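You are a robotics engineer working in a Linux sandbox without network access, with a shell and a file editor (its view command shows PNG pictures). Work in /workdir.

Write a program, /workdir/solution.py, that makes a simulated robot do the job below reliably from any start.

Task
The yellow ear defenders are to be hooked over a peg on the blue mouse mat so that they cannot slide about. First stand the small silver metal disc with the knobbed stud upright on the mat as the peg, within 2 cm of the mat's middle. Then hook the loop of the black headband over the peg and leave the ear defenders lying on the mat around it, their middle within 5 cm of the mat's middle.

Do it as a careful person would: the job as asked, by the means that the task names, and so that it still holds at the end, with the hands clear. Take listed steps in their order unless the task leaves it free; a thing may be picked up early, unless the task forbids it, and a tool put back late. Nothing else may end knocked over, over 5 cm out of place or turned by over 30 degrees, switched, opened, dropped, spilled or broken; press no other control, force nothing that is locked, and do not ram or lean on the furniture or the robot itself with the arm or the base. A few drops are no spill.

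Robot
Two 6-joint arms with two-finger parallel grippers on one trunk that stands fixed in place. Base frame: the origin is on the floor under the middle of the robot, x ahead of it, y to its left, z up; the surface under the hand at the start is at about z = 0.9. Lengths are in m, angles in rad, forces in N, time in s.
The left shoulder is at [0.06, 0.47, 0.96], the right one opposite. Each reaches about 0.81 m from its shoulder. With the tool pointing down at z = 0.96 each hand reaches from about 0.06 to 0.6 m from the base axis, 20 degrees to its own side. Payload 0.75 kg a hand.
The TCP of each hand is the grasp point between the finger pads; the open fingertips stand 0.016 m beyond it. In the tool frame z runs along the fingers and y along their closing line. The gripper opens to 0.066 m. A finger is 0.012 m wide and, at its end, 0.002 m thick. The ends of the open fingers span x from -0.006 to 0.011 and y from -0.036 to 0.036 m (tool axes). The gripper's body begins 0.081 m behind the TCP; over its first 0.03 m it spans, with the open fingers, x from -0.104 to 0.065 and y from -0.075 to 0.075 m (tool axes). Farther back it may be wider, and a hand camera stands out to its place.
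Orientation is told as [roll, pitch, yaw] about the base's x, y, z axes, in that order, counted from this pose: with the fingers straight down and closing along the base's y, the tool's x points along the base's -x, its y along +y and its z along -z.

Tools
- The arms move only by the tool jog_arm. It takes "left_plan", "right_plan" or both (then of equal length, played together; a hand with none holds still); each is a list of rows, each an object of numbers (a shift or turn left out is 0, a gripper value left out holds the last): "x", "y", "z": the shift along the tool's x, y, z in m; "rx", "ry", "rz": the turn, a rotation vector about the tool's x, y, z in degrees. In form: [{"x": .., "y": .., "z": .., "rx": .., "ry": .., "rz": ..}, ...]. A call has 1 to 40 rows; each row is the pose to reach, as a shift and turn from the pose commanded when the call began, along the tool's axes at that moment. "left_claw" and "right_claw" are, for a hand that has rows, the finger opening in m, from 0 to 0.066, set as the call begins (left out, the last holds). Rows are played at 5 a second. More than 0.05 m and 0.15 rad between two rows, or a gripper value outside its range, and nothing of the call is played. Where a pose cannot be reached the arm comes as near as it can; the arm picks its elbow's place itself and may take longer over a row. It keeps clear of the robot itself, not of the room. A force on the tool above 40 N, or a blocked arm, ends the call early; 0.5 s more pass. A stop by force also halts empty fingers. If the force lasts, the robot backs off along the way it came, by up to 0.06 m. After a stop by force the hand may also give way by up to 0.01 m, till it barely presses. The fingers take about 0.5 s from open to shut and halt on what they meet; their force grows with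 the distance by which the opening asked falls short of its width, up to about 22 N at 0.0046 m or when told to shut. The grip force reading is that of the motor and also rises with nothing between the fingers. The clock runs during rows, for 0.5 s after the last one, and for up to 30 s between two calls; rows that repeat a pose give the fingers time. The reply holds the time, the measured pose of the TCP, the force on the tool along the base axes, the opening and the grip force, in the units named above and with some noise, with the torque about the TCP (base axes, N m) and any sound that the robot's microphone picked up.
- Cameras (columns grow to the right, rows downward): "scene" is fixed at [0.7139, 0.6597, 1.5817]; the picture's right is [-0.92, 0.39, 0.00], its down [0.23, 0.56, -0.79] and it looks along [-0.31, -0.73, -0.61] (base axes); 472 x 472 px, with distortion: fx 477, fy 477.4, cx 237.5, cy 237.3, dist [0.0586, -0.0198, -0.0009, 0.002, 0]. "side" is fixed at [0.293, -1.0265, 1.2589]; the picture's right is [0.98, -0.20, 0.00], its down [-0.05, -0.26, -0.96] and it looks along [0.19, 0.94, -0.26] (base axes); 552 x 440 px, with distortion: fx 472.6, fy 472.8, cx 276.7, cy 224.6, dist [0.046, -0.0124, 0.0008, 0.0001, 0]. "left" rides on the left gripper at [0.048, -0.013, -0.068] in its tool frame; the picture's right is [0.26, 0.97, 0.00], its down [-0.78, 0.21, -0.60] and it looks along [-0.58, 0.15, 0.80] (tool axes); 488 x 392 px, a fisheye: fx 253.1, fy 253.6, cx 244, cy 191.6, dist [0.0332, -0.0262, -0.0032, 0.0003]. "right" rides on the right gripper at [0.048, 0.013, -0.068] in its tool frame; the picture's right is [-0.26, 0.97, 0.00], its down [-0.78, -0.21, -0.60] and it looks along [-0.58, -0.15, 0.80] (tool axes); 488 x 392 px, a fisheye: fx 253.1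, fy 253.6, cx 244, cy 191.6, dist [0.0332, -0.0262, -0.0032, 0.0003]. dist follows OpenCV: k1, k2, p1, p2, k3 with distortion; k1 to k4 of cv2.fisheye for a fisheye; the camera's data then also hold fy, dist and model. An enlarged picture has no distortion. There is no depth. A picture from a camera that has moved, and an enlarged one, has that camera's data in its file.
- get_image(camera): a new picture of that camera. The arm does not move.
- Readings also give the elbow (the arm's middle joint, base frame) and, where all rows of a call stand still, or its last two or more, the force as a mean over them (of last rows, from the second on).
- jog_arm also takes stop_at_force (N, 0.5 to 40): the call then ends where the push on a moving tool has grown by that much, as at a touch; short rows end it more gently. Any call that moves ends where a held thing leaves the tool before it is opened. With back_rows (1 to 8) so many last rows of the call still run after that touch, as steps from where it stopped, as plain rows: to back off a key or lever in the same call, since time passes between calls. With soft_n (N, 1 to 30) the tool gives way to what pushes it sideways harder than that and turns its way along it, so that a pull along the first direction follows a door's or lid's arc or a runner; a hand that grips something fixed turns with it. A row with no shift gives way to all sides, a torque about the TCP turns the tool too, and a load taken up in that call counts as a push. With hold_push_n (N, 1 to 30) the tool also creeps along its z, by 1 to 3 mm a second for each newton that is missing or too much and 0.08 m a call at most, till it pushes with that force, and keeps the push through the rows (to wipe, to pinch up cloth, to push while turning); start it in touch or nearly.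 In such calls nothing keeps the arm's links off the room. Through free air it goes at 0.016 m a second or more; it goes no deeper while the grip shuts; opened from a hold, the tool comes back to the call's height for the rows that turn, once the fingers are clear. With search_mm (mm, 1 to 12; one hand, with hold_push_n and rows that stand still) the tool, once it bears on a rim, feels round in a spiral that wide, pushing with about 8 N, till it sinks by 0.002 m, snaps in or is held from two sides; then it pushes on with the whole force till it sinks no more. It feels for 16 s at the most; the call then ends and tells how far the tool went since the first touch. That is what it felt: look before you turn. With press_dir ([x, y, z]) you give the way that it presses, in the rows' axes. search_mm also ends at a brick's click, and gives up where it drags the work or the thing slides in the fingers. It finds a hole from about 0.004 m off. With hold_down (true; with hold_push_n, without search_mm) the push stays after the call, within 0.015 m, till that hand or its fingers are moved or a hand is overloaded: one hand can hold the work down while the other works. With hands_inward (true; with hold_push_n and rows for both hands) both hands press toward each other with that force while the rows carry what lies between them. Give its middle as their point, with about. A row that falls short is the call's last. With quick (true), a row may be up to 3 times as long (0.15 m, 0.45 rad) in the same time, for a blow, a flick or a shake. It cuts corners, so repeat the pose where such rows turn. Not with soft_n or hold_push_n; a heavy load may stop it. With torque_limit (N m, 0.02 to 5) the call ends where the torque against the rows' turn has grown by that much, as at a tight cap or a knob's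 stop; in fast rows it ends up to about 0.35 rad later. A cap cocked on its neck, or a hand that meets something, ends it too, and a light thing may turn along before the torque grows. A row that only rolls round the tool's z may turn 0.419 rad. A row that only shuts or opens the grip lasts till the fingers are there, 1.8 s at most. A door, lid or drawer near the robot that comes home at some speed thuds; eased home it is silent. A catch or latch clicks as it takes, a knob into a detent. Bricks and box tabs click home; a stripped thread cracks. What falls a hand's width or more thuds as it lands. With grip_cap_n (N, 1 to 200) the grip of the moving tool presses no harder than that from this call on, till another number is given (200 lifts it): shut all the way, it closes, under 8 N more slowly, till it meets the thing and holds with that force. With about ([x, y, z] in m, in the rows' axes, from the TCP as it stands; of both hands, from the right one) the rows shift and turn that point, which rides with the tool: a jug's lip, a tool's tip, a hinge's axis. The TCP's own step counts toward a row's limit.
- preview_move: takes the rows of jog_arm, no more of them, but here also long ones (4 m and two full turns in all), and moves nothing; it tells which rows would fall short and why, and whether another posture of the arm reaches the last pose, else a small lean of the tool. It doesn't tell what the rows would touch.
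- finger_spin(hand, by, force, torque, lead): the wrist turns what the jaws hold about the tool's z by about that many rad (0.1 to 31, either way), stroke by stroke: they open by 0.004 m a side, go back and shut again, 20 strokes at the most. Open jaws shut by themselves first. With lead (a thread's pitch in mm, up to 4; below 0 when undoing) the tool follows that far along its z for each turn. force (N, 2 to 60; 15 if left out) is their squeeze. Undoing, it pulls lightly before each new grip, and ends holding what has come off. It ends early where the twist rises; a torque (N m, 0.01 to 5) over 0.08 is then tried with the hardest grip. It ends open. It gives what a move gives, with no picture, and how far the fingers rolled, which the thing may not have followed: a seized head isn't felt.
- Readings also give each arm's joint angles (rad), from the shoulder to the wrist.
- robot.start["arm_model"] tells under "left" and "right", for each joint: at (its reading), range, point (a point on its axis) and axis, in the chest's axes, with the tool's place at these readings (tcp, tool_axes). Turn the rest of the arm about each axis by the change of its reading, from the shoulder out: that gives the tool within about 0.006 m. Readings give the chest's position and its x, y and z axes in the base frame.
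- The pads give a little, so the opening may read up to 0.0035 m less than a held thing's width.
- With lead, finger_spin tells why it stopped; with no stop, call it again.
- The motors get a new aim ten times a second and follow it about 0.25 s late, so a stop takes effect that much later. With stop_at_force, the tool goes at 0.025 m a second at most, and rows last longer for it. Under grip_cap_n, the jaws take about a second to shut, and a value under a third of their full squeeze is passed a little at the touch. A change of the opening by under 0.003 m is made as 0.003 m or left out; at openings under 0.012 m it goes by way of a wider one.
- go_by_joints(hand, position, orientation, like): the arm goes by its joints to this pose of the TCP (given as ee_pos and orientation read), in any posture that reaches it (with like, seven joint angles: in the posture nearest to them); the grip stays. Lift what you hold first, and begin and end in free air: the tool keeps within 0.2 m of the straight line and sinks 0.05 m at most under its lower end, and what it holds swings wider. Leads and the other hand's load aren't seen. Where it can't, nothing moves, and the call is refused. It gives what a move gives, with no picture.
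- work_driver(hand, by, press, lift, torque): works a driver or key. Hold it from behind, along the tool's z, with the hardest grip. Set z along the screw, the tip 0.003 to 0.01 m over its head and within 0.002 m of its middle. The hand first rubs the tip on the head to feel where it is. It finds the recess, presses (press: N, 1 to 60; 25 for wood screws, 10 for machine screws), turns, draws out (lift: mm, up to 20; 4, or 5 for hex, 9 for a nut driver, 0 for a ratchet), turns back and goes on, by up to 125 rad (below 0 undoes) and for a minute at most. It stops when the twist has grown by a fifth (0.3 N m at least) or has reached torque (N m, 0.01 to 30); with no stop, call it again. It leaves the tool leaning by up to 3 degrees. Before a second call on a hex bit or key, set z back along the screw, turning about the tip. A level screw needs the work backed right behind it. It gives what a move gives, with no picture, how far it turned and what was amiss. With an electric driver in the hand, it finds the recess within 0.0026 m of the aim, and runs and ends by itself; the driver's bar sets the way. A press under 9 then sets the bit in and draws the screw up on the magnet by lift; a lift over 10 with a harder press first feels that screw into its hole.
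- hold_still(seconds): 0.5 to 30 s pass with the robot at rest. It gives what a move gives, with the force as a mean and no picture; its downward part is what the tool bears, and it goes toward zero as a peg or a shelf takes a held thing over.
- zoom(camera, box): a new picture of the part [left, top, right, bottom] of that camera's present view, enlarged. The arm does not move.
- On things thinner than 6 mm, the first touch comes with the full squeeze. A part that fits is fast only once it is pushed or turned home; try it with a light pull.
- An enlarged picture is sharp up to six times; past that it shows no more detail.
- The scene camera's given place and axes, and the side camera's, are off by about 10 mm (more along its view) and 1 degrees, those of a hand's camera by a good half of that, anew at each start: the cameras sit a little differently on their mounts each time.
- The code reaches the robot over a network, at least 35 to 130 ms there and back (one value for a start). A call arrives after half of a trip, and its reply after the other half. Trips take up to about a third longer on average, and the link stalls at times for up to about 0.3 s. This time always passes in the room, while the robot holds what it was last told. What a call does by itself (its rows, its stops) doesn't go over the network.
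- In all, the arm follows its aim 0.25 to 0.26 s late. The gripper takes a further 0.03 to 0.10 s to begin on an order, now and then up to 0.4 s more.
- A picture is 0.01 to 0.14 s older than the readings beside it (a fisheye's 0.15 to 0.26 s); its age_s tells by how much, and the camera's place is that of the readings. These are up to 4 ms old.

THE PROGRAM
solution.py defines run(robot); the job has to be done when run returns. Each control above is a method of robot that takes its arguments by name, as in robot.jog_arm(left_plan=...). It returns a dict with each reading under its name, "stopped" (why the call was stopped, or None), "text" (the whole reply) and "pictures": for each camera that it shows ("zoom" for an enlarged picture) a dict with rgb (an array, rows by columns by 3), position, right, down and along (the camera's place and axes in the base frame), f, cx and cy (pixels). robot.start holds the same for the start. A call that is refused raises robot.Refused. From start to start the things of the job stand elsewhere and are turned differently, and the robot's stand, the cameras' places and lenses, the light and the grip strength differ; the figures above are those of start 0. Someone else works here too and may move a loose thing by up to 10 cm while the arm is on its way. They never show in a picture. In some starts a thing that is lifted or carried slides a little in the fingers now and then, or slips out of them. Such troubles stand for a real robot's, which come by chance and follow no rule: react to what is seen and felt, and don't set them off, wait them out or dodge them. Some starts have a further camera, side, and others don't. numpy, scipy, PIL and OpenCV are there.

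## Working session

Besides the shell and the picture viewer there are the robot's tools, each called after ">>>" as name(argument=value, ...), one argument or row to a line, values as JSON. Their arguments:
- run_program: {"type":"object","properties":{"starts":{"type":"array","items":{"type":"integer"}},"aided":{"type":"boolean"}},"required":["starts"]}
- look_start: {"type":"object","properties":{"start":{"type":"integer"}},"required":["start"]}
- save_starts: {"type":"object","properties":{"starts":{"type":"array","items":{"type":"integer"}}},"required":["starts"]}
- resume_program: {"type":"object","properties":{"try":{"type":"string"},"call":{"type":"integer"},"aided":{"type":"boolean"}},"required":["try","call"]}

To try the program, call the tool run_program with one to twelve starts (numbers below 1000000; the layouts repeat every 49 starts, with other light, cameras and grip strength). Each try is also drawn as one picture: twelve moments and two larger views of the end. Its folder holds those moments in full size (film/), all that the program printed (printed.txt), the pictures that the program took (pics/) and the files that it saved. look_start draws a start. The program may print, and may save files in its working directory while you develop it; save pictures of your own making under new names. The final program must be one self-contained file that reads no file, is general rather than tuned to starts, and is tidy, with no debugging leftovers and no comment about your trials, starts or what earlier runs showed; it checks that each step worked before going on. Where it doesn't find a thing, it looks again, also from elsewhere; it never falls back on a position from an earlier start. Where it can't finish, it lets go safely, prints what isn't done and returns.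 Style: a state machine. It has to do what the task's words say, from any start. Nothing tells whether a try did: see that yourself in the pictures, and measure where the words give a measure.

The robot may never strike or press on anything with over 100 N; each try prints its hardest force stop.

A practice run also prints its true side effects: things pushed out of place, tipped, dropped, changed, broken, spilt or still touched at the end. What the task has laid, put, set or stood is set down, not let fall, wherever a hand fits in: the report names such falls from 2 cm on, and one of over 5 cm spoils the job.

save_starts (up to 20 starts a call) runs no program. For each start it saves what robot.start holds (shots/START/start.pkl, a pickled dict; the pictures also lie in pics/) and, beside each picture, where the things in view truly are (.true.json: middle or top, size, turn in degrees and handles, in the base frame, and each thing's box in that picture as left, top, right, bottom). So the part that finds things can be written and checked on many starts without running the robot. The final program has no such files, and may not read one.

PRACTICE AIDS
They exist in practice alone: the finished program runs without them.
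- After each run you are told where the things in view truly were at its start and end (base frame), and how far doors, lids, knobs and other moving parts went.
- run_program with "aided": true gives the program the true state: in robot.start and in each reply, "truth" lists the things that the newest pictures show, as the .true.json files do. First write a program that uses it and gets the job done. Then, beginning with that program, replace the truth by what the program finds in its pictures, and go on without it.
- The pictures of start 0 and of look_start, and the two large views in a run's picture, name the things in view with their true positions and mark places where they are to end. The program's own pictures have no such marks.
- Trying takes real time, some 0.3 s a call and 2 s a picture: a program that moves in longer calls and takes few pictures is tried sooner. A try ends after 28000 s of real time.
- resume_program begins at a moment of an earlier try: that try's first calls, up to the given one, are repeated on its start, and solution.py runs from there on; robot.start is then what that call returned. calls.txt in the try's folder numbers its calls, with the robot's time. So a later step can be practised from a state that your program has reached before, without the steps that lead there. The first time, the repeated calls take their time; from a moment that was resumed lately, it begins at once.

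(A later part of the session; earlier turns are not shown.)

>>> run_program(
  starts=[13,17,12,14,15,16,18,19,20,21,22,23],
  aided=true,
)

```text
start 13: the program ran to its end; ended at 167 s after 93 calls; force stops 0; side effects: none; picture: runs/014_start13/film.png
truly, at the start (base frame, m): pull-off dolly middle [0.506, -0.045, 0.922], turned 114.0 degrees; mouse mat middle [0.587, -0.306, 0.902], turned 28.0 degrees; ear defenders middle [0.707, 0.061, 0.941], turned 158.0 degrees; ink pad middle [0.41, 0.65, 0.908], turned -90.0 degrees; gravel cup middle [0.629, 0.32, 0.955], turned 0.0 degrees; analyser bench front second drawer middle [0.419, 0.44, 0.768], slid to 0.0 (shut 0.0, open 0.38); rubber stamp middle [0.37, 0.8, 0.939], turned -90.0 degrees; analyser bench front third drawer middle [0.419, -0.24, 0.768], slid to 0.0 (shut 0.0, open 0.38)
truly, at the end (base frame, m): pull-off dolly middle [0.586, -0.305, 0.926], turned 117.0 degrees; mouse mat middle [0.587, -0.306, 0.902], turned 28.0 degrees; ear defenders middle [0.611, -0.283, 0.945], turned 134.0 degrees; computer mouse middle [0.55, -0.55, 0.919], turned -90.0 degrees; ink pad middle [0.41, 0.65, 0.908], turned -90.0 degrees; gravel cup middle [0.629, 0.32, 0.955], turned 0.0 degrees; rubber stamp middle [0.37, 0.8, 0.939], turned -90.0 degrees
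truly, parts that move: analyser bench front second drawer slides from 0 (shut) to 380 (open) mm: 0 at the start, 0 to 0 on the way, 0 at the end; analyser bench front third drawer slides from 0 (shut) to 380 (open) mm: 0 at the start, 0 to 0 on the way, 0 at the end; particle analyser catch drawer slides from 0 (shut) to 220 (open) mm: 0 at the start, 0 to 0 on the way, 0 at the end
approach: the peg has been moved
convey: stopped in row 6 (right hand): the held thing left the tool; the commanded pose is now the measured one
done: the ear defenders lie on the mat, hooked over the peg

start 17: the program ran to its end; ended at 147 s after 82 calls; force stops 0; side effects: none; picture: runs/014_start17/film.png
truly, at the start (base frame, m): pull-off dolly middle [0.391, 0.062, 0.922], turned -41.0 degrees; mouse mat middle [0.562, -0.184, 0.902], turned -5.0 degrees; ear defenders middle [0.626, 0.182, 0.941], turned -85.0 degrees; analyser bench front third drawer middle [0.519, -0.09, 0.768], slid to 0.0 (shut 0.0, open 0.38); computer mouse middle [0.65, -0.4, 0.919], turned -90.0 degrees
truly, at the end (base frame, m): pull-off dolly middle [0.564, -0.184, 0.926], turned -56.0 degrees; mouse mat middle [0.562, -0.184, 0.902], turned -5.0 degrees; ear defenders middle [0.587, -0.169, 0.945], turned 123.0 degrees; gravel cup middle [0.55, 0.436, 0.955], turned 0.0 degrees; computer mouse middle [0.65, -0.4, 0.919], turned -90.0 degrees
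truly, parts that move: analyser bench front third drawer slides from 0 (shut) to 380 (open) mm: 0 at the start, 0 to 0 on the way, 0 at the end
done: the ear defenders lie on the mat, hooked over the peg

start 12: the program ran to its end; ended at 229 s after 124 calls; force stops 0; side effects: none; picture: runs/014_start12/film.png
truly, at the start (base frame, m): pull-off dolly middle [0.427, 0.116, 0.922], turned -173.0 degrees; mouse mat middle [0.482, -0.118, 0.902], turned 151.0 degrees; ear defenders middle [0.485, 0.289, 0.941], turned 164.0 degrees; gravel cup middle [0.45, 0.461, 0.955], turned 0.0 degrees; analyser bench front third drawer middle [0.419, -0.19, 0.768], slid to 0.0 (shut 0.0, open 0.38)
truly, at the end (base frame, m): pull-off dolly middle [0.481, -0.117, 0.926], turned -160.0 degrees; mouse mat middle [0.482, -0.118, 0.902], turned 151.0 degrees; ear defenders middle [0.512, -0.112, 0.945], turned 91.0 degrees; gravel cup middle [0.45, 0.461, 0.955], turned 0.0 degrees; computer mouse middle [0.55, -0.5, 0.919], turned -90.0 degrees; ink pad middle [0.41, 0.7, 0.908], turned -90.0 degrees
truly, parts that move: analyser bench front third drawer slides from 0 (shut) to 380 (open) mm: 0 at the start, 0 to 0 on the way, 0 at the end
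convey: stopped in row 27 (right hand): the held thing left the tool; the commanded pose is now the measured one
lift: stopped in row 5 (right hand): the held thing left the tool; the commanded pose is now the measured one
approach: the ears has been moved
done: the ear defenders lie on the mat, hooked over the peg

start 14: the program ran to its end; ended at 116 s after 62 calls; force stops 0; side effects: none; picture: runs/014_start14/film.png
truly, at the start (base frame, m): pull-off dolly middle [0.297, 0.083, 0.922], turned -132.0 degrees; mouse mat middle [0.468, 0.004, 0.902], turned -88.0 degrees; ear defenders middle [0.568, 0.298, 0.941], turned -22.0 degrees; computer mouse middle [0.55, -0.2, 0.919], turned -90.0 degrees; analyser bench front third drawer middle [0.419, 0.11, 0.768], slid to 0.0 (shut 0.0, open 0.38); gravel cup middle [0.45, 0.536, 0.955], turned 0.0 degrees
truly, at the end (base frame, m): pull-off dolly middle [0.468, 0.002, 0.926], turned -117.0 degrees; mouse mat middle [0.468, 0.004, 0.902], turned -88.0 degrees; ear defenders middle [0.44, -0.015, 0.945], turned -64.0 degrees; gravel cup middle [0.45, 0.536, 0.955], turned 0.0 degrees; computer mouse middle [0.55, -0.2, 0.919], turned -90.0 degrees; particle analyser start button middle [0.799, -0.474, 1.19], slid to -0.0 (shut 0.0, open 0.004)
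truly, parts that move: analyser bench front third drawer slides from 0 (shut) to 380 (open) mm: 0 at the start, 0 to 0 on the way, 0 at the end; particle analyser start button slides from 0 (shut) to 4 (open) mm: -0 at the start, -0 to -0 on the way, -0 at the end
done: the ear defenders lie on the mat, hooked over the peg

start 15: the program ran to its end; ended at 128 s after 74 calls; force stops 0; side effects: none; picture: runs/014_start15/film.png
truly, at the start (base frame, m): pull-off dolly middle [0.281, -0.171, 0.922], turned 138.0 degrees; mouse mat middle [0.583, -0.283, 0.902], turned 159.0 degrees; ear defenders middle [0.426, 0.002, 0.941], turned 165.0 degrees; computer mouse middle [0.55, -0.5, 0.919], turned -90.0 degrees; gravel cup middle [0.45, 0.247, 0.955], turned 0.0 degrees; analyser bench front third drawer middle [0.419, -0.19, 0.768], slid to 0.0 (shut 0.0, open 0.38)
truly, at the end (base frame, m): pull-off dolly middle [0.584, -0.281, 0.926], turned 126.0 degrees; mouse mat middle [0.583, -0.283, 0.902], turned 159.0 degrees; ear defenders middle [0.615, -0.269, 0.945], turned 102.0 degrees; gravel cup middle [0.45, 0.247, 0.955], turned 0.0 degrees; computer mouse middle [0.55, -0.5, 0.919], turned -90.0 degrees; ink pad middle [0.41, 0.7, 0.908], turned -90.0 degrees; analyser bench front second drawer middle [0.419, 0.49, 0.768], slid to 0.0 (shut 0.0, open 0.38)
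truly, parts that move: analyser bench front third drawer slides from 0 (shut) to 380 (open) mm: 0 at the start, 0 to 0 on the way, 0 at the end; analyser bench front second drawer slides from 0 (shut) to 380 (open) mm: 0 at the start, 0 to 0 on the way, 0 at the end; particle analyser catch drawer slides from 0 (shut) to 220 (open) mm: 0 at the start, 0 to 0 on the way, 0 at the end
convey: stopped in row 1 (right hand): the held thing left the tool; the commanded pose is now the measured one
done: the ear defenders lie on the mat, hooked over the peg

start 16: the program ran to its end; ended at 110 s after 59 calls; force stops 0; side effects: none; picture: runs/014_start16/film.png
truly, at the start (base frame, m): pull-off dolly middle [0.27, -0.23, 0.922], turned 11.0 degrees; mouse mat middle [0.423, -0.202, 0.902], turned 88.0 degrees; ear defenders middle [0.35, 0.089, 0.941], turned 19.0 degrees; gravel cup middle [0.45, 0.277, 0.955], turned 0.0 degrees; ink pad middle [0.41, 0.7, 0.908], turned -90.0 degrees; computer mouse middle [0.55, -0.5, 0.919], turned -90.0 degrees; analyser bench front third drawer middle [0.419, -0.19, 0.768], slid to 0.0 (shut 0.0, open 0.38); rubber stamp middle [0.37, 0.85, 0.939], turned -90.0 degrees
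truly, at the end (base frame, m): pull-off dolly middle [0.423, -0.2, 0.926], turned 11.0 degrees; mouse mat middle [0.423, -0.202, 0.902], turned 88.0 degrees; ear defenders middle [0.412, -0.231, 0.945], turned -29.0 degrees; gravel cup middle [0.45, 0.277, 0.955], turned 0.0 degrees; computer mouse middle [0.55, -0.5, 0.919], turned -90.0 degrees; ink pad middle [0.41, 0.7, 0.908], turned -90.0 degrees
truly, parts that move: analyser bench front third drawer slides from 0 (shut) to 380 (open) mm: 0 at the start, 0 to 0 on the way, 0 at the end; analyser bench front second drawer slides from 0 (shut) to 380 (open) mm: 0 at the start, 0 to 0 on the way, 0 at the end
done: the ear defenders lie on the mat, hooked over the peg

start 18: the program ran to its end; ended at 115 s after 65 calls; force stops 0; side effects: none; picture: runs/014_start18/film.png
truly, at the start (base frame, m): pull-off dolly middle [0.283, -0.137, 0.922], turned -32.0 degrees; mouse mat middle [0.399, -0.294, 0.902], turned -6.0 degrees; ear defenders middle [0.481, 0.02, 0.941], turned -140.0 degrees; computer mouse middle [0.55, -0.55, 0.919], turned -90.0 degrees; analyser bench front third drawer middle [0.419, -0.24, 0.768], slid to 0.0 (shut 0.0, open 0.38); gravel cup middle [0.494, 0.32, 0.955], turned 0.0 degrees
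truly, at the end (base frame, m): pull-off dolly middle [0.401, -0.293, 0.926], turned -29.0 degrees; mouse mat middle [0.4, -0.294, 0.902], turned -5.0 degrees; ear defenders middle [0.377, -0.278, 0.945], turned -120.0 degrees; gravel cup middle [0.494, 0.32, 0.955], turned 0.0 degrees; computer mouse middle [0.55, -0.55, 0.919], turned -90.0 degrees; ink pad middle [0.41, 0.65, 0.908], turned -90.0 degrees; rubber stamp middle [0.37, 0.8, 0.939], turned -90.0 degrees
truly, parts that move: analyser bench front third drawer slides from 0 (shut) to 380 (open) mm: 0 at the start, 0 to 0 on the way, 0 at the end
approach: the peg has been moved
done: the ear defenders lie on the mat, hooked over the peg

start 19: the program ran to its end; ended at 152 s after 80 calls; force stops 0; side effects: none; picture: runs/014_start19/film.png
truly, at the start (base frame, m): pull-off dolly middle [0.269, -0.169, 0.922], turned -88.0 degrees; mouse mat middle [0.583, -0.16, 0.902], turned -154.0 degrees; ear defenders middle [0.466, 0.184, 0.941], turned 103.0 degrees; analyser bench front third drawer middle [0.419, -0.29, 0.768], slid to 0.0 (shut 0.0, open 0.38); gravel cup middle [0.45, 0.364, 0.955], turned 0.0 degrees
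truly, at the end (base frame, m): pull-off dolly middle [0.583, -0.16, 0.926], turned -100.0 degrees; mouse mat middle [0.583, -0.16, 0.902], turned -154.0 degrees; ear defenders middle [0.605, -0.136, 0.945], turned 136.0 degrees; gravel cup middle [0.45, 0.364, 0.955], turned 0.0 degrees; ink pad middle [0.41, 0.6, 0.908], turned -90.0 degrees; computer mouse middle [0.55, -0.6, 0.919], turned -90.0 degrees
truly, parts that move: analyser bench front third drawer slides from 0 (shut) to 380 (open) mm: 0 at the start, 0 to 0 on the way, 0 at the end; analyser bench front second drawer slides from 0 (shut) to 380 (open) mm: 0 at the start, 0 to 0 on the way, 0 at the end
done: the ear defenders lie on the mat, hooked over the peg

start 20: the program ran to its end; ended at 172 s after 86 calls; force stops 0; side effects: none; picture: runs/014_start20/film.png
truly, at the start (base frame, m): pull-off dolly middle [0.428, 0.007, 0.922], turned 25.0 degrees; mouse mat middle [0.428, -0.214, 0.902], turned 156.0 degrees; ear defenders middle [0.369, 0.244, 0.941], turned 10.0 degrees; analyser bench front third drawer middle [0.419, -0.24, 0.768], slid to 0.0 (shut 0.0, open 0.38); gravel cup middle [0.45, 0.447, 0.955], turned 0.0 degrees
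truly, at the end (base frame, m): pull-off dolly middle [0.428, -0.214, 0.926], turned 11.0 degrees; mouse mat middle [0.427, -0.214, 0.902], turned 156.0 degrees; ear defenders middle [0.456, -0.22, 0.945], turned 73.0 degrees; gravel cup middle [0.45, 0.447, 0.955], turned 0.0 degrees; computer mouse middle [0.55, -0.55, 0.919], turned -90.0 degrees; ink pad middle [0.41, 0.65, 0.908], turned -90.0 degrees; rubber stamp middle [0.37, 0.8, 0.939], turned -90.0 degrees
truly, parts that move: analyser bench front third drawer slides from 0 (shut) to 380 (open) mm: 0 at the start, 0 to 0 on the way, 0 at the end
done: the ear defenders lie on the mat, hooked over the peg

start 21: the program ran to its end; ended at 144 s after 78 calls; force stops 0; side effects: none; picture: runs/014_start21/film.png
truly, at the start (base frame, m): pull-off dolly middle [0.307, -0.038, 0.922], turned 38.0 degrees; mouse mat middle [0.561, -0.185, 0.902], turned 59.0 degrees; ear defenders middle [0.461, 0.19, 0.941], turned 98.0 degrees; analyser bench front third drawer middle [0.419, -0.19, 0.768], slid to 0.0 (shut 0.0, open 0.38); gravel cup middle [0.48, 0.37, 0.955], turned 0.0 degrees; computer mouse middle [0.55, -0.5, 0.919], turned -90.0 degrees
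truly, at the end (base frame, m): pull-off dolly middle [0.562, -0.183, 0.926], turned 23.0 degrees; mouse mat middle [0.561, -0.185, 0.902], turned 59.0 degrees; ear defenders middle [0.583, -0.158, 0.945], turned 137.0 degrees; gravel cup middle [0.48, 0.37, 0.955], turned 0.0 degrees; computer mouse middle [0.55, -0.5, 0.919], turned -90.0 degrees
truly, parts that move: analyser bench front third drawer slides from 0 (shut) to 380 (open) mm: 0 at the start, 0 to 0 on the way, 0 at the end; particle analyser catch drawer slides from 0 (shut) to 220 (open) mm: 0 at the start, 0 to 0 on the way, 0 at the end
done: the ear defenders lie on the mat, hooked over the peg

start 22: the program ran to its end; ended at 142 s after 77 calls; force stops 0; side effects: none; picture: runs/014_start22/film.png
truly, at the start (base frame, m): pull-off dolly middle [0.294, -0.117, 0.922], turned -150.0 degrees; mouse mat middle [0.523, -0.311, 0.902], turned -104.0 degrees; ear defenders middle [0.502, 0.05, 0.941], turned 122.0 degrees; analyser bench front third drawer middle [0.419, -0.24, 0.768], slid to 0.0 (shut 0.0, open 0.38); computer mouse middle [0.55, -0.55, 0.919], turned -90.0 degrees; gravel cup middle [0.571, 0.32, 0.955], turned 0.0 degrees
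truly, at the end (base frame, m): pull-off dolly middle [0.523, -0.313, 0.926], turned -140.0 degrees; mouse mat middle [0.523, -0.311, 0.902], turned -104.0 degrees; ear defenders middle [0.538, -0.288, 0.945], turned 151.0 degrees; gravel cup middle [0.571, 0.32, 0.955], turned 0.0 degrees; computer mouse middle [0.55, -0.55, 0.919], turned -90.0 degrees; ink pad middle [0.41, 0.65, 0.908], turned -90.0 degrees; analyser bench front second drawer middle [0.419, 0.44, 0.768], slid to 0.0 (shut 0.0, open 0.38)
truly, parts that move: analyser bench front third drawer slides from 0 (shut) to 380 (open) mm: 0 at the start, 0 to 0 on the way, 0 at the end; analyser bench front second drawer slides from 0 (shut) to 380 (open) mm: 0 at the start, 0 to 0 on the way, 0 at the end; particle analyser catch drawer slides from 0 (shut) to 220 (open) mm: 0 at the start, 0 to 0 on the way, 0 at the end
convey: stopped in row 4 (right hand): the held thing left the tool; the commanded pose is now the measured one
done: the ear defenders lie on the mat, hooked over the peg

start 23: the program ran to its end; ended at 153 s after 75 calls; force stops 0; side effects: none; picture: runs/014_start23/film.png
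truly, at the start (base frame, m): pull-off dolly middle [0.32, 0.138, 0.922], turned 47.0 degrees; mouse mat middle [0.523, -0.203, 0.902], turned -17.0 degrees; ear defenders middle [0.447, 0.186, 0.941], turned -178.0 degrees; analyser bench front third drawer middle [0.419, -0.19, 0.768], slid to 0.0 (shut 0.0, open 0.38); gravel cup middle [0.45, 0.421, 0.955], turned 0.0 degrees
truly, at the end (base frame, m): pull-off dolly middle [0.524, -0.202, 0.926], turned 18.0 degrees; mouse mat middle [0.523, -0.203, 0.902], turned -17.0 degrees; ear defenders middle [0.503, -0.179, 0.945], turned -136.0 degrees; gravel cup middle [0.45, 0.421, 0.955], turned 0.0 degrees; computer mouse middle [0.55, -0.5, 0.919], turned -90.0 degrees; ink pad middle [0.41, 0.7, 0.908], turned -90.0 degrees
truly, parts that move: analyser bench front third drawer slides from 0 (shut) to 380 (open) mm: 0 at the start, 0 to 0 on the way, 0 at the end; analyser bench front second drawer slides from 0 (shut) to 380 (open) mm: 0 at the start, 0 to 0 on the way, 0 at the end; particle analyser catch drawer slides from 0 (shut) to 220 (open) mm: 0 at the start, 0 to 0 on the way, 0 at the end
approach: the ears was lost from sight
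done: the ear defenders lie on the mat, hooked over the peg
```

```bash
cd /workdir && ls && ls src dev && wc -l src/*.py && cat dev/build.sh && ls runs 2>/dev/null | tail
```

```text
__pycache__
dev
mont.py
pics
runs
shots
solution.py
src
start0
summ.py
summ2.py
dev:
a5.py
an.py
build.sh
cal1.pkl
cal1.py
calls.py
common.py
e1.py
e2.py
e3.py
e4.py
e5.py
e6.py
e7.py
e8.py
ear.pkl
earfit.py
fing.pkl
fing.py
fing2.py
kin0.py
lib0.py
log.py
rec.py
t_bk.py
t_bk2.py
t_far.py
t_fixed.py
t_fr.py
t_hang.py
t_hold.py
t_p3.py
t_plan.py
t_plan2.py
t_plan3.py
t_reach.py
t_reach2.py
t_sv.py
tile.py
v1.py
v2.py
v3.py

src:
10_geometry.py
20_models.py
30_vision.py
40_search.py
45_room.py
50_arms.py
60_plans.py
70_scene.py
80_job.py
   99 src/10_geometry.py
   84 src/20_models.py
  175 src/30_vision.py
  150 src/40_search.py
   66 src/45_room.py
  235 src/50_arms.py
  265 src/60_plans.py
  133 src/70_scene.py
  308 src/80_job.py
 1515 total
#!/bin/bash
# build.sh [extra dev files]  -> solution.py
cd /workdir; cat src/*.py "$@" > solution.py; python3 -m py_compile solution.py && wc -l solution.py
014_start14
014_start15
014_start16
014_start17
014_start18
014_start19
014_start20
014_start21
014_start22
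014_start23
```

```bash
cd /workdir && cat src/10_geometry.py src/20_models.py src/30_vision.py
```

```text
"""Stand the metal peg on the mouse mat, then hook the ear defenders' headband over it.

Things are found by fitting simple solid models to the pictures: coarsely with the fixed
cameras, finely with the camera of the hand that is about to act. A planner picks grips
that the arms can reach and, where no single arm reaches both ends of a carry, a place on
the bench at which the other arm takes over. A state machine runs and checks the steps.
"""
import copy
import functools
import itertools
from collections import namedtuple

import cv2
import numpy as np
from scipy.ndimage import map_coordinates
from scipy.spatial.transform import Rotation

BENCH = 0.9
DEG = np.pi / 180


# ---------------------------------------------------------------- poses (4 x 4 matrices)

def wrap(angle):
    return (angle + np.pi) % (2 * np.pi) - np.pi


def shift(x=0.0, y=0.0, z=0.0):
    x, y, z = np.broadcast_arrays(x, y, z)
    pose = np.tile(np.eye(4), x.shape + (1, 1))
    pose[..., :3, 3] = np.stack([x, y, z], -1)
    return pose


def turn(axis, angle):
    i, j = {"x": (1, 2), "y": (2, 0), "z": (0, 1)}[axis]
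    pose = np.tile(np.eye(4), np.shape(angle) + (1, 1))
    pose[..., i, i] = pose[..., j, j] = np.cos(angle)
    pose[..., j, i] = np.sin(angle)
    pose[..., i, j] = -np.sin(angle)
    return pose


def make_pose(rotation, position):
    pose = np.eye(4)
    pose[:3, :3] = rotation.as_matrix()
    pose[:3, 3] = position
    return pose


def nudge(rotvec, offset=(0.0, 0.0, 0.0)):
    return make_pose(Rotation.from_rotvec(rotvec), offset)


def inverse(pose):
    return np.linalg.inv(pose)


def apply(pose, points):
    """Points (n x 3) carried by one pose or by an array of poses."""
    return points @ np.swapaxes(pose[..., :3, :3], -1, -2) + pose[..., None, :3, 3]


def rotvec_of(pose):
    return Rotation.from_matrix(pose[:3, :3]).as_rotvec()


def lying(x, y, yaw, z=BENCH):
    return shift(x, y, z) @ turn("z", yaw)


def yaw_of(pose):
    return np.arctan2(pose[..., 1, 0], pose[..., 0, 0])


def spot(pose):
    return pose[..., :2, 3]


def gap(a, b):
    """Level distance between two poses."""
    return np.linalg.norm(spot(a) - spot(b), axis=-1)


def tipped(pose):
    """The turn about a level axis that would stand a pose upright."""
    axis = np.cross(pose[:3, 2], [0, 0, 1])
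    return axis * np.arccos(np.clip(pose[2, 2], -1, 1)) / (np.linalg.norm(axis) + 1e-12)


def turned_about(pivot, rotvec):
    return nudge(rotvec, pivot) @ shift(*-pivot)


def circle(radius, z, count=32):
    angles = np.linspace(0, 2 * np.pi, count, endpoint=False)
    return np.c_[radius * np.cos(angles), radius * np.sin(angles), np.full(count, z)]


# ---------------------------------------------------------------- shapes (lists of convex pieces)

YELLOW, BLUE, BLACK, SHADE, PLAIN = range(5)
Piece = namedtuple("Piece", "points colour part anchor flat")

MAT_HALF = np.array([0.15, 0.10])
MAT_THICKNESS = 0.004
PEG_RADIUS, PEG_HEIGHT, DISC_HEIGHT = 0.025, 0.044, 0.02
BEAKER_RADIUS, BEAKER_HEIGHT = 0.045, 0.11
BAND_RADIUS, BAND_HALF_WIDTH, BAND_END = 0.0545, 0.0164, 112 * DEG
# The ear defenders' frame lies on the bench under their middle, with y toward the band's crown.
# They rest on the cups and on the band's edge, so the band's own frame is pitched.
BAND_FRAME = shift(0, 0, 0.0327) @ turn("x", -10.2 * DEG) @ shift(0, 0.0372, 0)


def solid(points, colour, part, anchor=None, flat=False):
    points = np.asarray(points, float)
    return Piece(points, colour, part, points.mean(0) if anchor is None else np.asarray(anchor), flat)


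def box(xs, ys, zs):
    return np.array([[x, y, z] for x in xs for y in ys for z in zs])


def mat_shape():
    corners = MAT_HALF * [[1, 1], [-1, 1], [-1, -1], [1, -1]]
    border = np.vstack([np.linspace(corners[k - 1], corners[k], 30, endpoint=False) for k in range(4)])
    return [solid(np.c_[border, np.full(len(border), z)], BLUE, "mat", flat=True) for z in (0, MAT_THICKNESS)]


def peg_shape():
    def drum(part, order, *rings):
        return solid(np.vstack([circle(*ring) for ring in rings]), PLAIN, part, (0, 0, 0.005 * order))

    return [drum("disc", 0, (PEG_RADIUS, 0.0005), (PEG_RADIUS, DISC_HEIGHT - 0.001)),
            drum("face", 1, (PEG_RADIUS - 0.0008, DISC_HEIGHT)),
            drum("neck", 2, (0.005, DISC_HEIGHT), (0.005, 0.034)),
            drum("knob", 3, (0.009, 0.0345), (0.009, PEG_HEIGHT - 0.001)),
            drum("top", 4, (0.0083, PEG_HEIGHT))]


def ears_shape():
    pieces = []
    oval = circle(1.0, 0.0, 28)[:, :2] * [0.05, 0.0406]
    cups = BAND_FRAME @ shift(0, -0.0838, 0)
    cushion = [(0.0127, 0.82), (0.0176, 1.0), (0.0277, 1.0)]
    shell = [(0.0277, 1.0), (0.0364, 0.984), (0.0517, 0.863), (0.0612, 0.467)]
    for side in (-1, 1):
        for rings, colour, part, anchor in ((cushion, BLACK, "black", 0.02), (shell, YELLOW, f"shell{side}", 0.0354)):
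            points = np.vstack([np.c_[np.full(len(oval), side * x), oval * size] for x, size in rings])
            pieces.append(solid(apply(cups, points), colour, part, apply(cups, np.array([[side * anchor, 0, 0]]))[0]))
    section = np.array([(side * depth, share * BAND_HALF_WIDTH) for side in (-1, 1)
                        for depth, share in ((0.0018, -1.0), (0.0035, -0.5), (0.0035, 0.5), (0.0018, 1.0))])
    slices = []
    for angle in np.linspace(-BAND_END, BAND_END, 17):
        taper = 0.45 if np.isclose(abs(angle), BAND_END) else 1.0
        radius = BAND_RADIUS + section[:, 0]
        slices.append(np.c_[0.985 * radius * np.sin(angle), 1.005 * radius * np.cos(angle), taper * section[:, 1]])
    for pair in zip(slices, slices[1:]):
        pieces.append(solid(apply(BAND_FRAME, np.vstack(pair)), BLACK, "black"))
    return pieces


def finger_shape(opening):
    tip = np.vstack([box((-0.0023, 0.0073), (0, 0.002), (0.0183,)),
                     [[0.019, 0, -0.03], [0.018, 0.026, -0.033], [-0.021, 0, -0.035], [-0.01, 0.03, -0.035]]])
    knuckle = np.vstack([box((-0.021, 0.024), (0, 0.033), (-0.035,)), box((-0.033, 0.026), (0, 0.035), (-0.066,))])
    return [solid((points + [0, opening / 2, 0]) * [1, side, 1], BLACK, "hand")
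            for side in (-1, 1) for points in (tip, knuckle)]


MAT, PEG, EARS = mat_shape(), peg_shape(), ears_shape()
BEAKER = [solid(circle(BEAKER_RADIUS - 0.003, BEAKER_HEIGHT), SHADE, "mouth")]
# In the tool frame: the gripper's body, and the brackets that stand out from it.
HAND_BOXES = [((-0.035, 0.035), (-0.075, 0.075), (-0.115, -0.068)),
              ((-0.04, 0.04), (-0.04, 0.04), (-0.22, -0.115)),
              ((0.035, 0.065), (-0.028, 0.028), (-0.095, -0.06)),
              ((-0.104, -0.035), (-0.028, 0.028), (-0.14, -0.088))]
# The fingertips' outline as the hand's camera sees it: x, distance from the pad, z.
TIP_LINES = np.array([[[0.0142, 0.0187, -0.018], [0.0073, 0.002, 0.0183]],
                      [[0.0073, 0.0, 0.0183], [-0.0023, 0.0, 0.0183]],
                      [[-0.0023, 0.0, 0.0183], [-0.0153, 0.0036, -0.018]]])


# ---------------------------------------------------------------- pictures

def ramp(value, low, high):
    return np.clip((value - low) / (high - low), 0.0, 1.0)


def sample(image, uv):
    return map_coordinates(image, [uv[..., 1], uv[..., 0]], order=1, mode="nearest")


def look_up(image, uv, outside=0):
    column, row = np.moveaxis(np.rint(uv).astype(int), -1, 0)
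    height, width = image.shape
    inside = (column >= 0) & (column < width) & (row >= 0) & (row < height)
    return np.where(inside, image[row.clip(0, height - 1), column.clip(0, width - 1)], outside)


class View:
    """A picture with its camera, a map per colour and a mask of what the robot hides."""

    def __init__(self, picture):
        axes = np.array([picture[name] for name in ("right", "down", "along")]).T
        self.pose = make_pose(Rotation.from_matrix(axes), picture["position"])
        self.focal = np.array([picture["f"], picture.get("fy", picture["f"])])
        self.centre = np.array([picture["cx"], picture["cy"]])
        self.dist = np.asarray(picture.get("dist", np.zeros(5)), float)
        self.fisheye = picture.get("model") == "fisheye"
        rgb = cv2.GaussianBlur(np.asarray(picture["rgb"], np.float32), (0, 0), 0.7)
        self.size = rgb.shape[:2]
        red, green, blue = np.moveaxis(rgb / self.bench_colour(rgb), -1, 0)
        peak = np.maximum(np.maximum(red, green), blue)
        self.maps = {
            YELLOW: ramp((np.minimum(red, green) - blue) / (peak + 0.08), 0.12, 0.36) * ramp(peak, 0.15, 0.3),
            BLUE: ramp((blue - red) / (blue + 0.08), 0.18, 0.48) * ramp(blue, 0.15, 0.3),
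            BLACK: 1 - ramp(peak, 0.25, 0.6),
            PLAIN: np.log(0.6 * red + 0.4 * green + 0.15),
        }
        self.maps[SHADE] = -2.5 * self.maps[PLAIN]
        self.maps[BLACK] *= 1 - np.maximum(self.maps[YELLOW], self.maps[BLUE])
        self.levelled = False
        self.hidden = np.zeros(self.size, np.uint8)
        if self.fisheye:
            rows, columns = np.indices(self.size)
            self.hidden[np.hypot(columns - self.centre[0], rows - self.centre[1]) > 0.99 * self.focal[0]] = 1

    @staticmethod
    def bench_colour(rgb):
        pixels = rgb[::3, ::3].reshape(-1, 3)
        pale = pixels[pixels.min(1) > 0.62 * pixels.max(1)]
        level = pale.sum(1)
        return np.median(pale[level >= 0.72 * np.percentile(level, 95)], 0) + 1.0

    def pixels(self, points, pose=None):
        """Picture places of points given in the base frame, or in the frame of pose."""
        local = inverse(self.pose) if pose is None else inverse(self.pose) @ pose
        x, y, z = np.moveaxis(points @ local[:3, :3].T + local[:3, 3], -1, 0)
        k = self.dist
        if self.fisheye:
            radius = np.hypot(x, y) + 1e-12
            angle = np.arctan2(radius, z)
            s = np.minimum(angle, 1.25) ** 2
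            scale = angle * (1 + s * (k[0] + s * (k[1] + s * (k[2] + s * k[3])))) / radius
            u, v = x * scale, y * scale
        else:
            x, y = x / np.maximum(z, 0.03), y / np.maximum(z, 0.03)
            s = np.minimum(x * x + y * y, 1.0)
            scale = 1 + s * (k[0] + s * (k[1] + s * k[4]))
            u = x * scale + 2 * k[2] * x * y + k[3] * (s + 2 * x * x)
            v = y * scale + 2 * k[3] * x * y + k[2] * (s + 2 * y * y)
        return np.stack([u, v], -1) * self.focal + self.centre

    def level(self, correction):
        self.pose, self.levelled = correction @ self.pose, True

    def shows(self, uv):
        return look_up(self.hidden, uv, outside=1) == 0

    def scale_at(self, point):
        """Pixels per metre at a point."""
        return self.focal[0] / np.linalg.norm(point - self.pose[:3, 3])

    def hide(self, shape, pose, margin=3):
        mask = (draw(self, shape, pose)[0] > 0).astype(np.uint8)
        self.hidden |= cv2.dilate(mask, np.ones((2 * margin + 1, 2 * margin + 1), np.uint8))


# ---------------------------------------------------------------- fitting models to pictures

Edges = namedtuple("Edges", "points normals colours")
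Fit = namedtuple("Fit", "values covariance score count")


def draw(view, shape, pose):
    """Paints the pieces far to near; gives their numbers per pixel and their rims in that order."""
    eye = (inverse(pose) @ view.pose)[:3, 3]
    numbers = np.zeros(view.size, np.uint8)
    rims = []
    for piece in sorted(shape, key=lambda piece: -np.linalg.norm(piece.anchor - eye)):
        uv = view.pixels(piece.points, pose).clip(-2e4, 2e4)
        rim = slice(None) if piece.flat else cv2.convexHull(uv.astype(np.float32), returnPoints=False)[:, 0]
        rims.append((piece, piece.points[rim], uv[rim]))
        cv2.fillPoly(numbers, [np.rint(uv[rim] * 16).astype(np.int32)], len(rims), shift=4)
    return numbers, rims


def outline(view, shape, pose, spacing=2.5, masked=True):
    """Points along the edges that a shape should show in a picture."""
    numbers, rims = draw(view, shape, pose)
    parts = np.array([""] + [piece.part for piece, _, _ in rims])
    found = []
    for number, (piece, points, uv) in enumerate(rims, 1):
        steps = np.roll(uv, -1, 0) - uv
        lengths = np.linalg.norm(steps, axis=1) + 1e-9
        ends = np.cumsum(lengths)
        along = np.arange(spacing / 2, ends[-1], max(spacing, ends[-1] / 600))
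        k = np.searchsorted(ends, along)
        share = (1 - (ends[k] - along) / lengths[k])[:, None]
        winding = np.sign(np.sum(uv[:, 0] * steps[:, 1] - uv[:, 1] * steps[:, 0]))
        normals = winding * steps[k, ::-1] * [1, -1] / lengths[k, None]
        at = uv[k] + share * steps[k]
        beyond = look_up(numbers, at + 1.8 * normals)
        seen = (look_up(numbers, at - normals) == number) & (beyond < number) & (parts[beyond] != piece.part)
        if masked:
            seen &= view.shows(at + 2 * normals) & view.shows(at - 2 * normals)
        places = points[k] + share * (np.roll(points, -1, 0) - points)[k]
        found.append((places[seen], normals[seen], np.full(seen.sum(), piece.colour)))
    return Edges(*(np.concatenate(column) for column in zip(*found)))


def find_edges(view, uv, edges, reach):
    """For each edge point, how far along its normal the picture has such an edge, and how clearly."""
    steps = np.arange(-reach - 1, reach + 1.1, 0.5)
    line = uv[:, None] + steps[:, None] * edges.normals[:, None]
    fall = np.zeros((len(uv), len(steps) - 4))
    for colour in np.unique(edges.colours):
        chosen = edges.colours == colour
        profile = sample(view.maps[colour], line[chosen])
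        drop = profile[:, :-4] - profile[:, 4:]
        fall[chosen] = np.abs(drop) / 0.07 if colour == PLAIN else drop / 0.25
    steps = steps[2:-2]
    fall *= view.shows(line[:, 2:-2])
    peak = (fall[:, 1:-1] >= fall[:, :-2]) & (fall[:, 1:-1] > fall[:, 2:])
    merit = np.tanh(fall[:, 1:-1] / 2) * (1 - 0.6 * (steps[1:-1] / reach) ** 2) * peak
    best, rows = merit.argmax(1) + 1, np.arange(len(uv))
    before, here, after = (fall[rows, best + k] for k in (-1, 0, 1))
    fraction = np.clip(0.5 * (before - after) / np.minimum(before - 2 * here + after, -1e-6), -0.5, 0.5)
    return steps[best] + 0.5 * fraction, ramp(here, 0.3, 1.0) * (merit.max(1) > 0)


def align(view, edges_at, place, start, mean, covariance, reaches):
    """Finds the values for which the edges, posed by place(values), lie on the picture's edges.

    mean and covariance tell what is known beforehand; the score is the share of edges met.
    """
    values, prior = np.array(start, float), np.linalg.inv(covariance)
    for reach in reaches:
        edges = edges_at(place(values))
        if len(edges.points) < 12:
            return Fit(values, covariance, 0.0, 0)
        uv = view.pixels(edges.points, place(values))
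        offsets, clarity = find_edges(view, uv, edges, reach)
        slopes = np.stack([((view.pixels(edges.points, place(values + step)) - uv) * edges.normals).sum(1)
                           for step in 1e-5 * np.eye(len(values))], 1) / 1e-5
        change = np.zeros(len(values))
        for tolerance in reach * np.array([0.8, 0.5, 0.3, 0.2]):
            misses = offsets - slopes @ change
            weights = clarity / (1 + (misses / max(tolerance, 0.6)) ** 2) ** 2 / max(1.5, 0.6 * reach) ** 2
            normal = slopes.T @ (weights[:, None] * slopes) + prior
            change = np.linalg.solve(normal, slopes.T @ (weights * offsets) + prior @ (mean - values))
        values = values + change
    limit = max(1.3, 0.0012 * view.scale_at(apply(place(values), edges.points).mean(0)))
    met = clarity * (np.abs(offsets - slopes @ change) < limit)
    return Fit(values, np.linalg.inv(normal), float(met.mean()), len(met))
```

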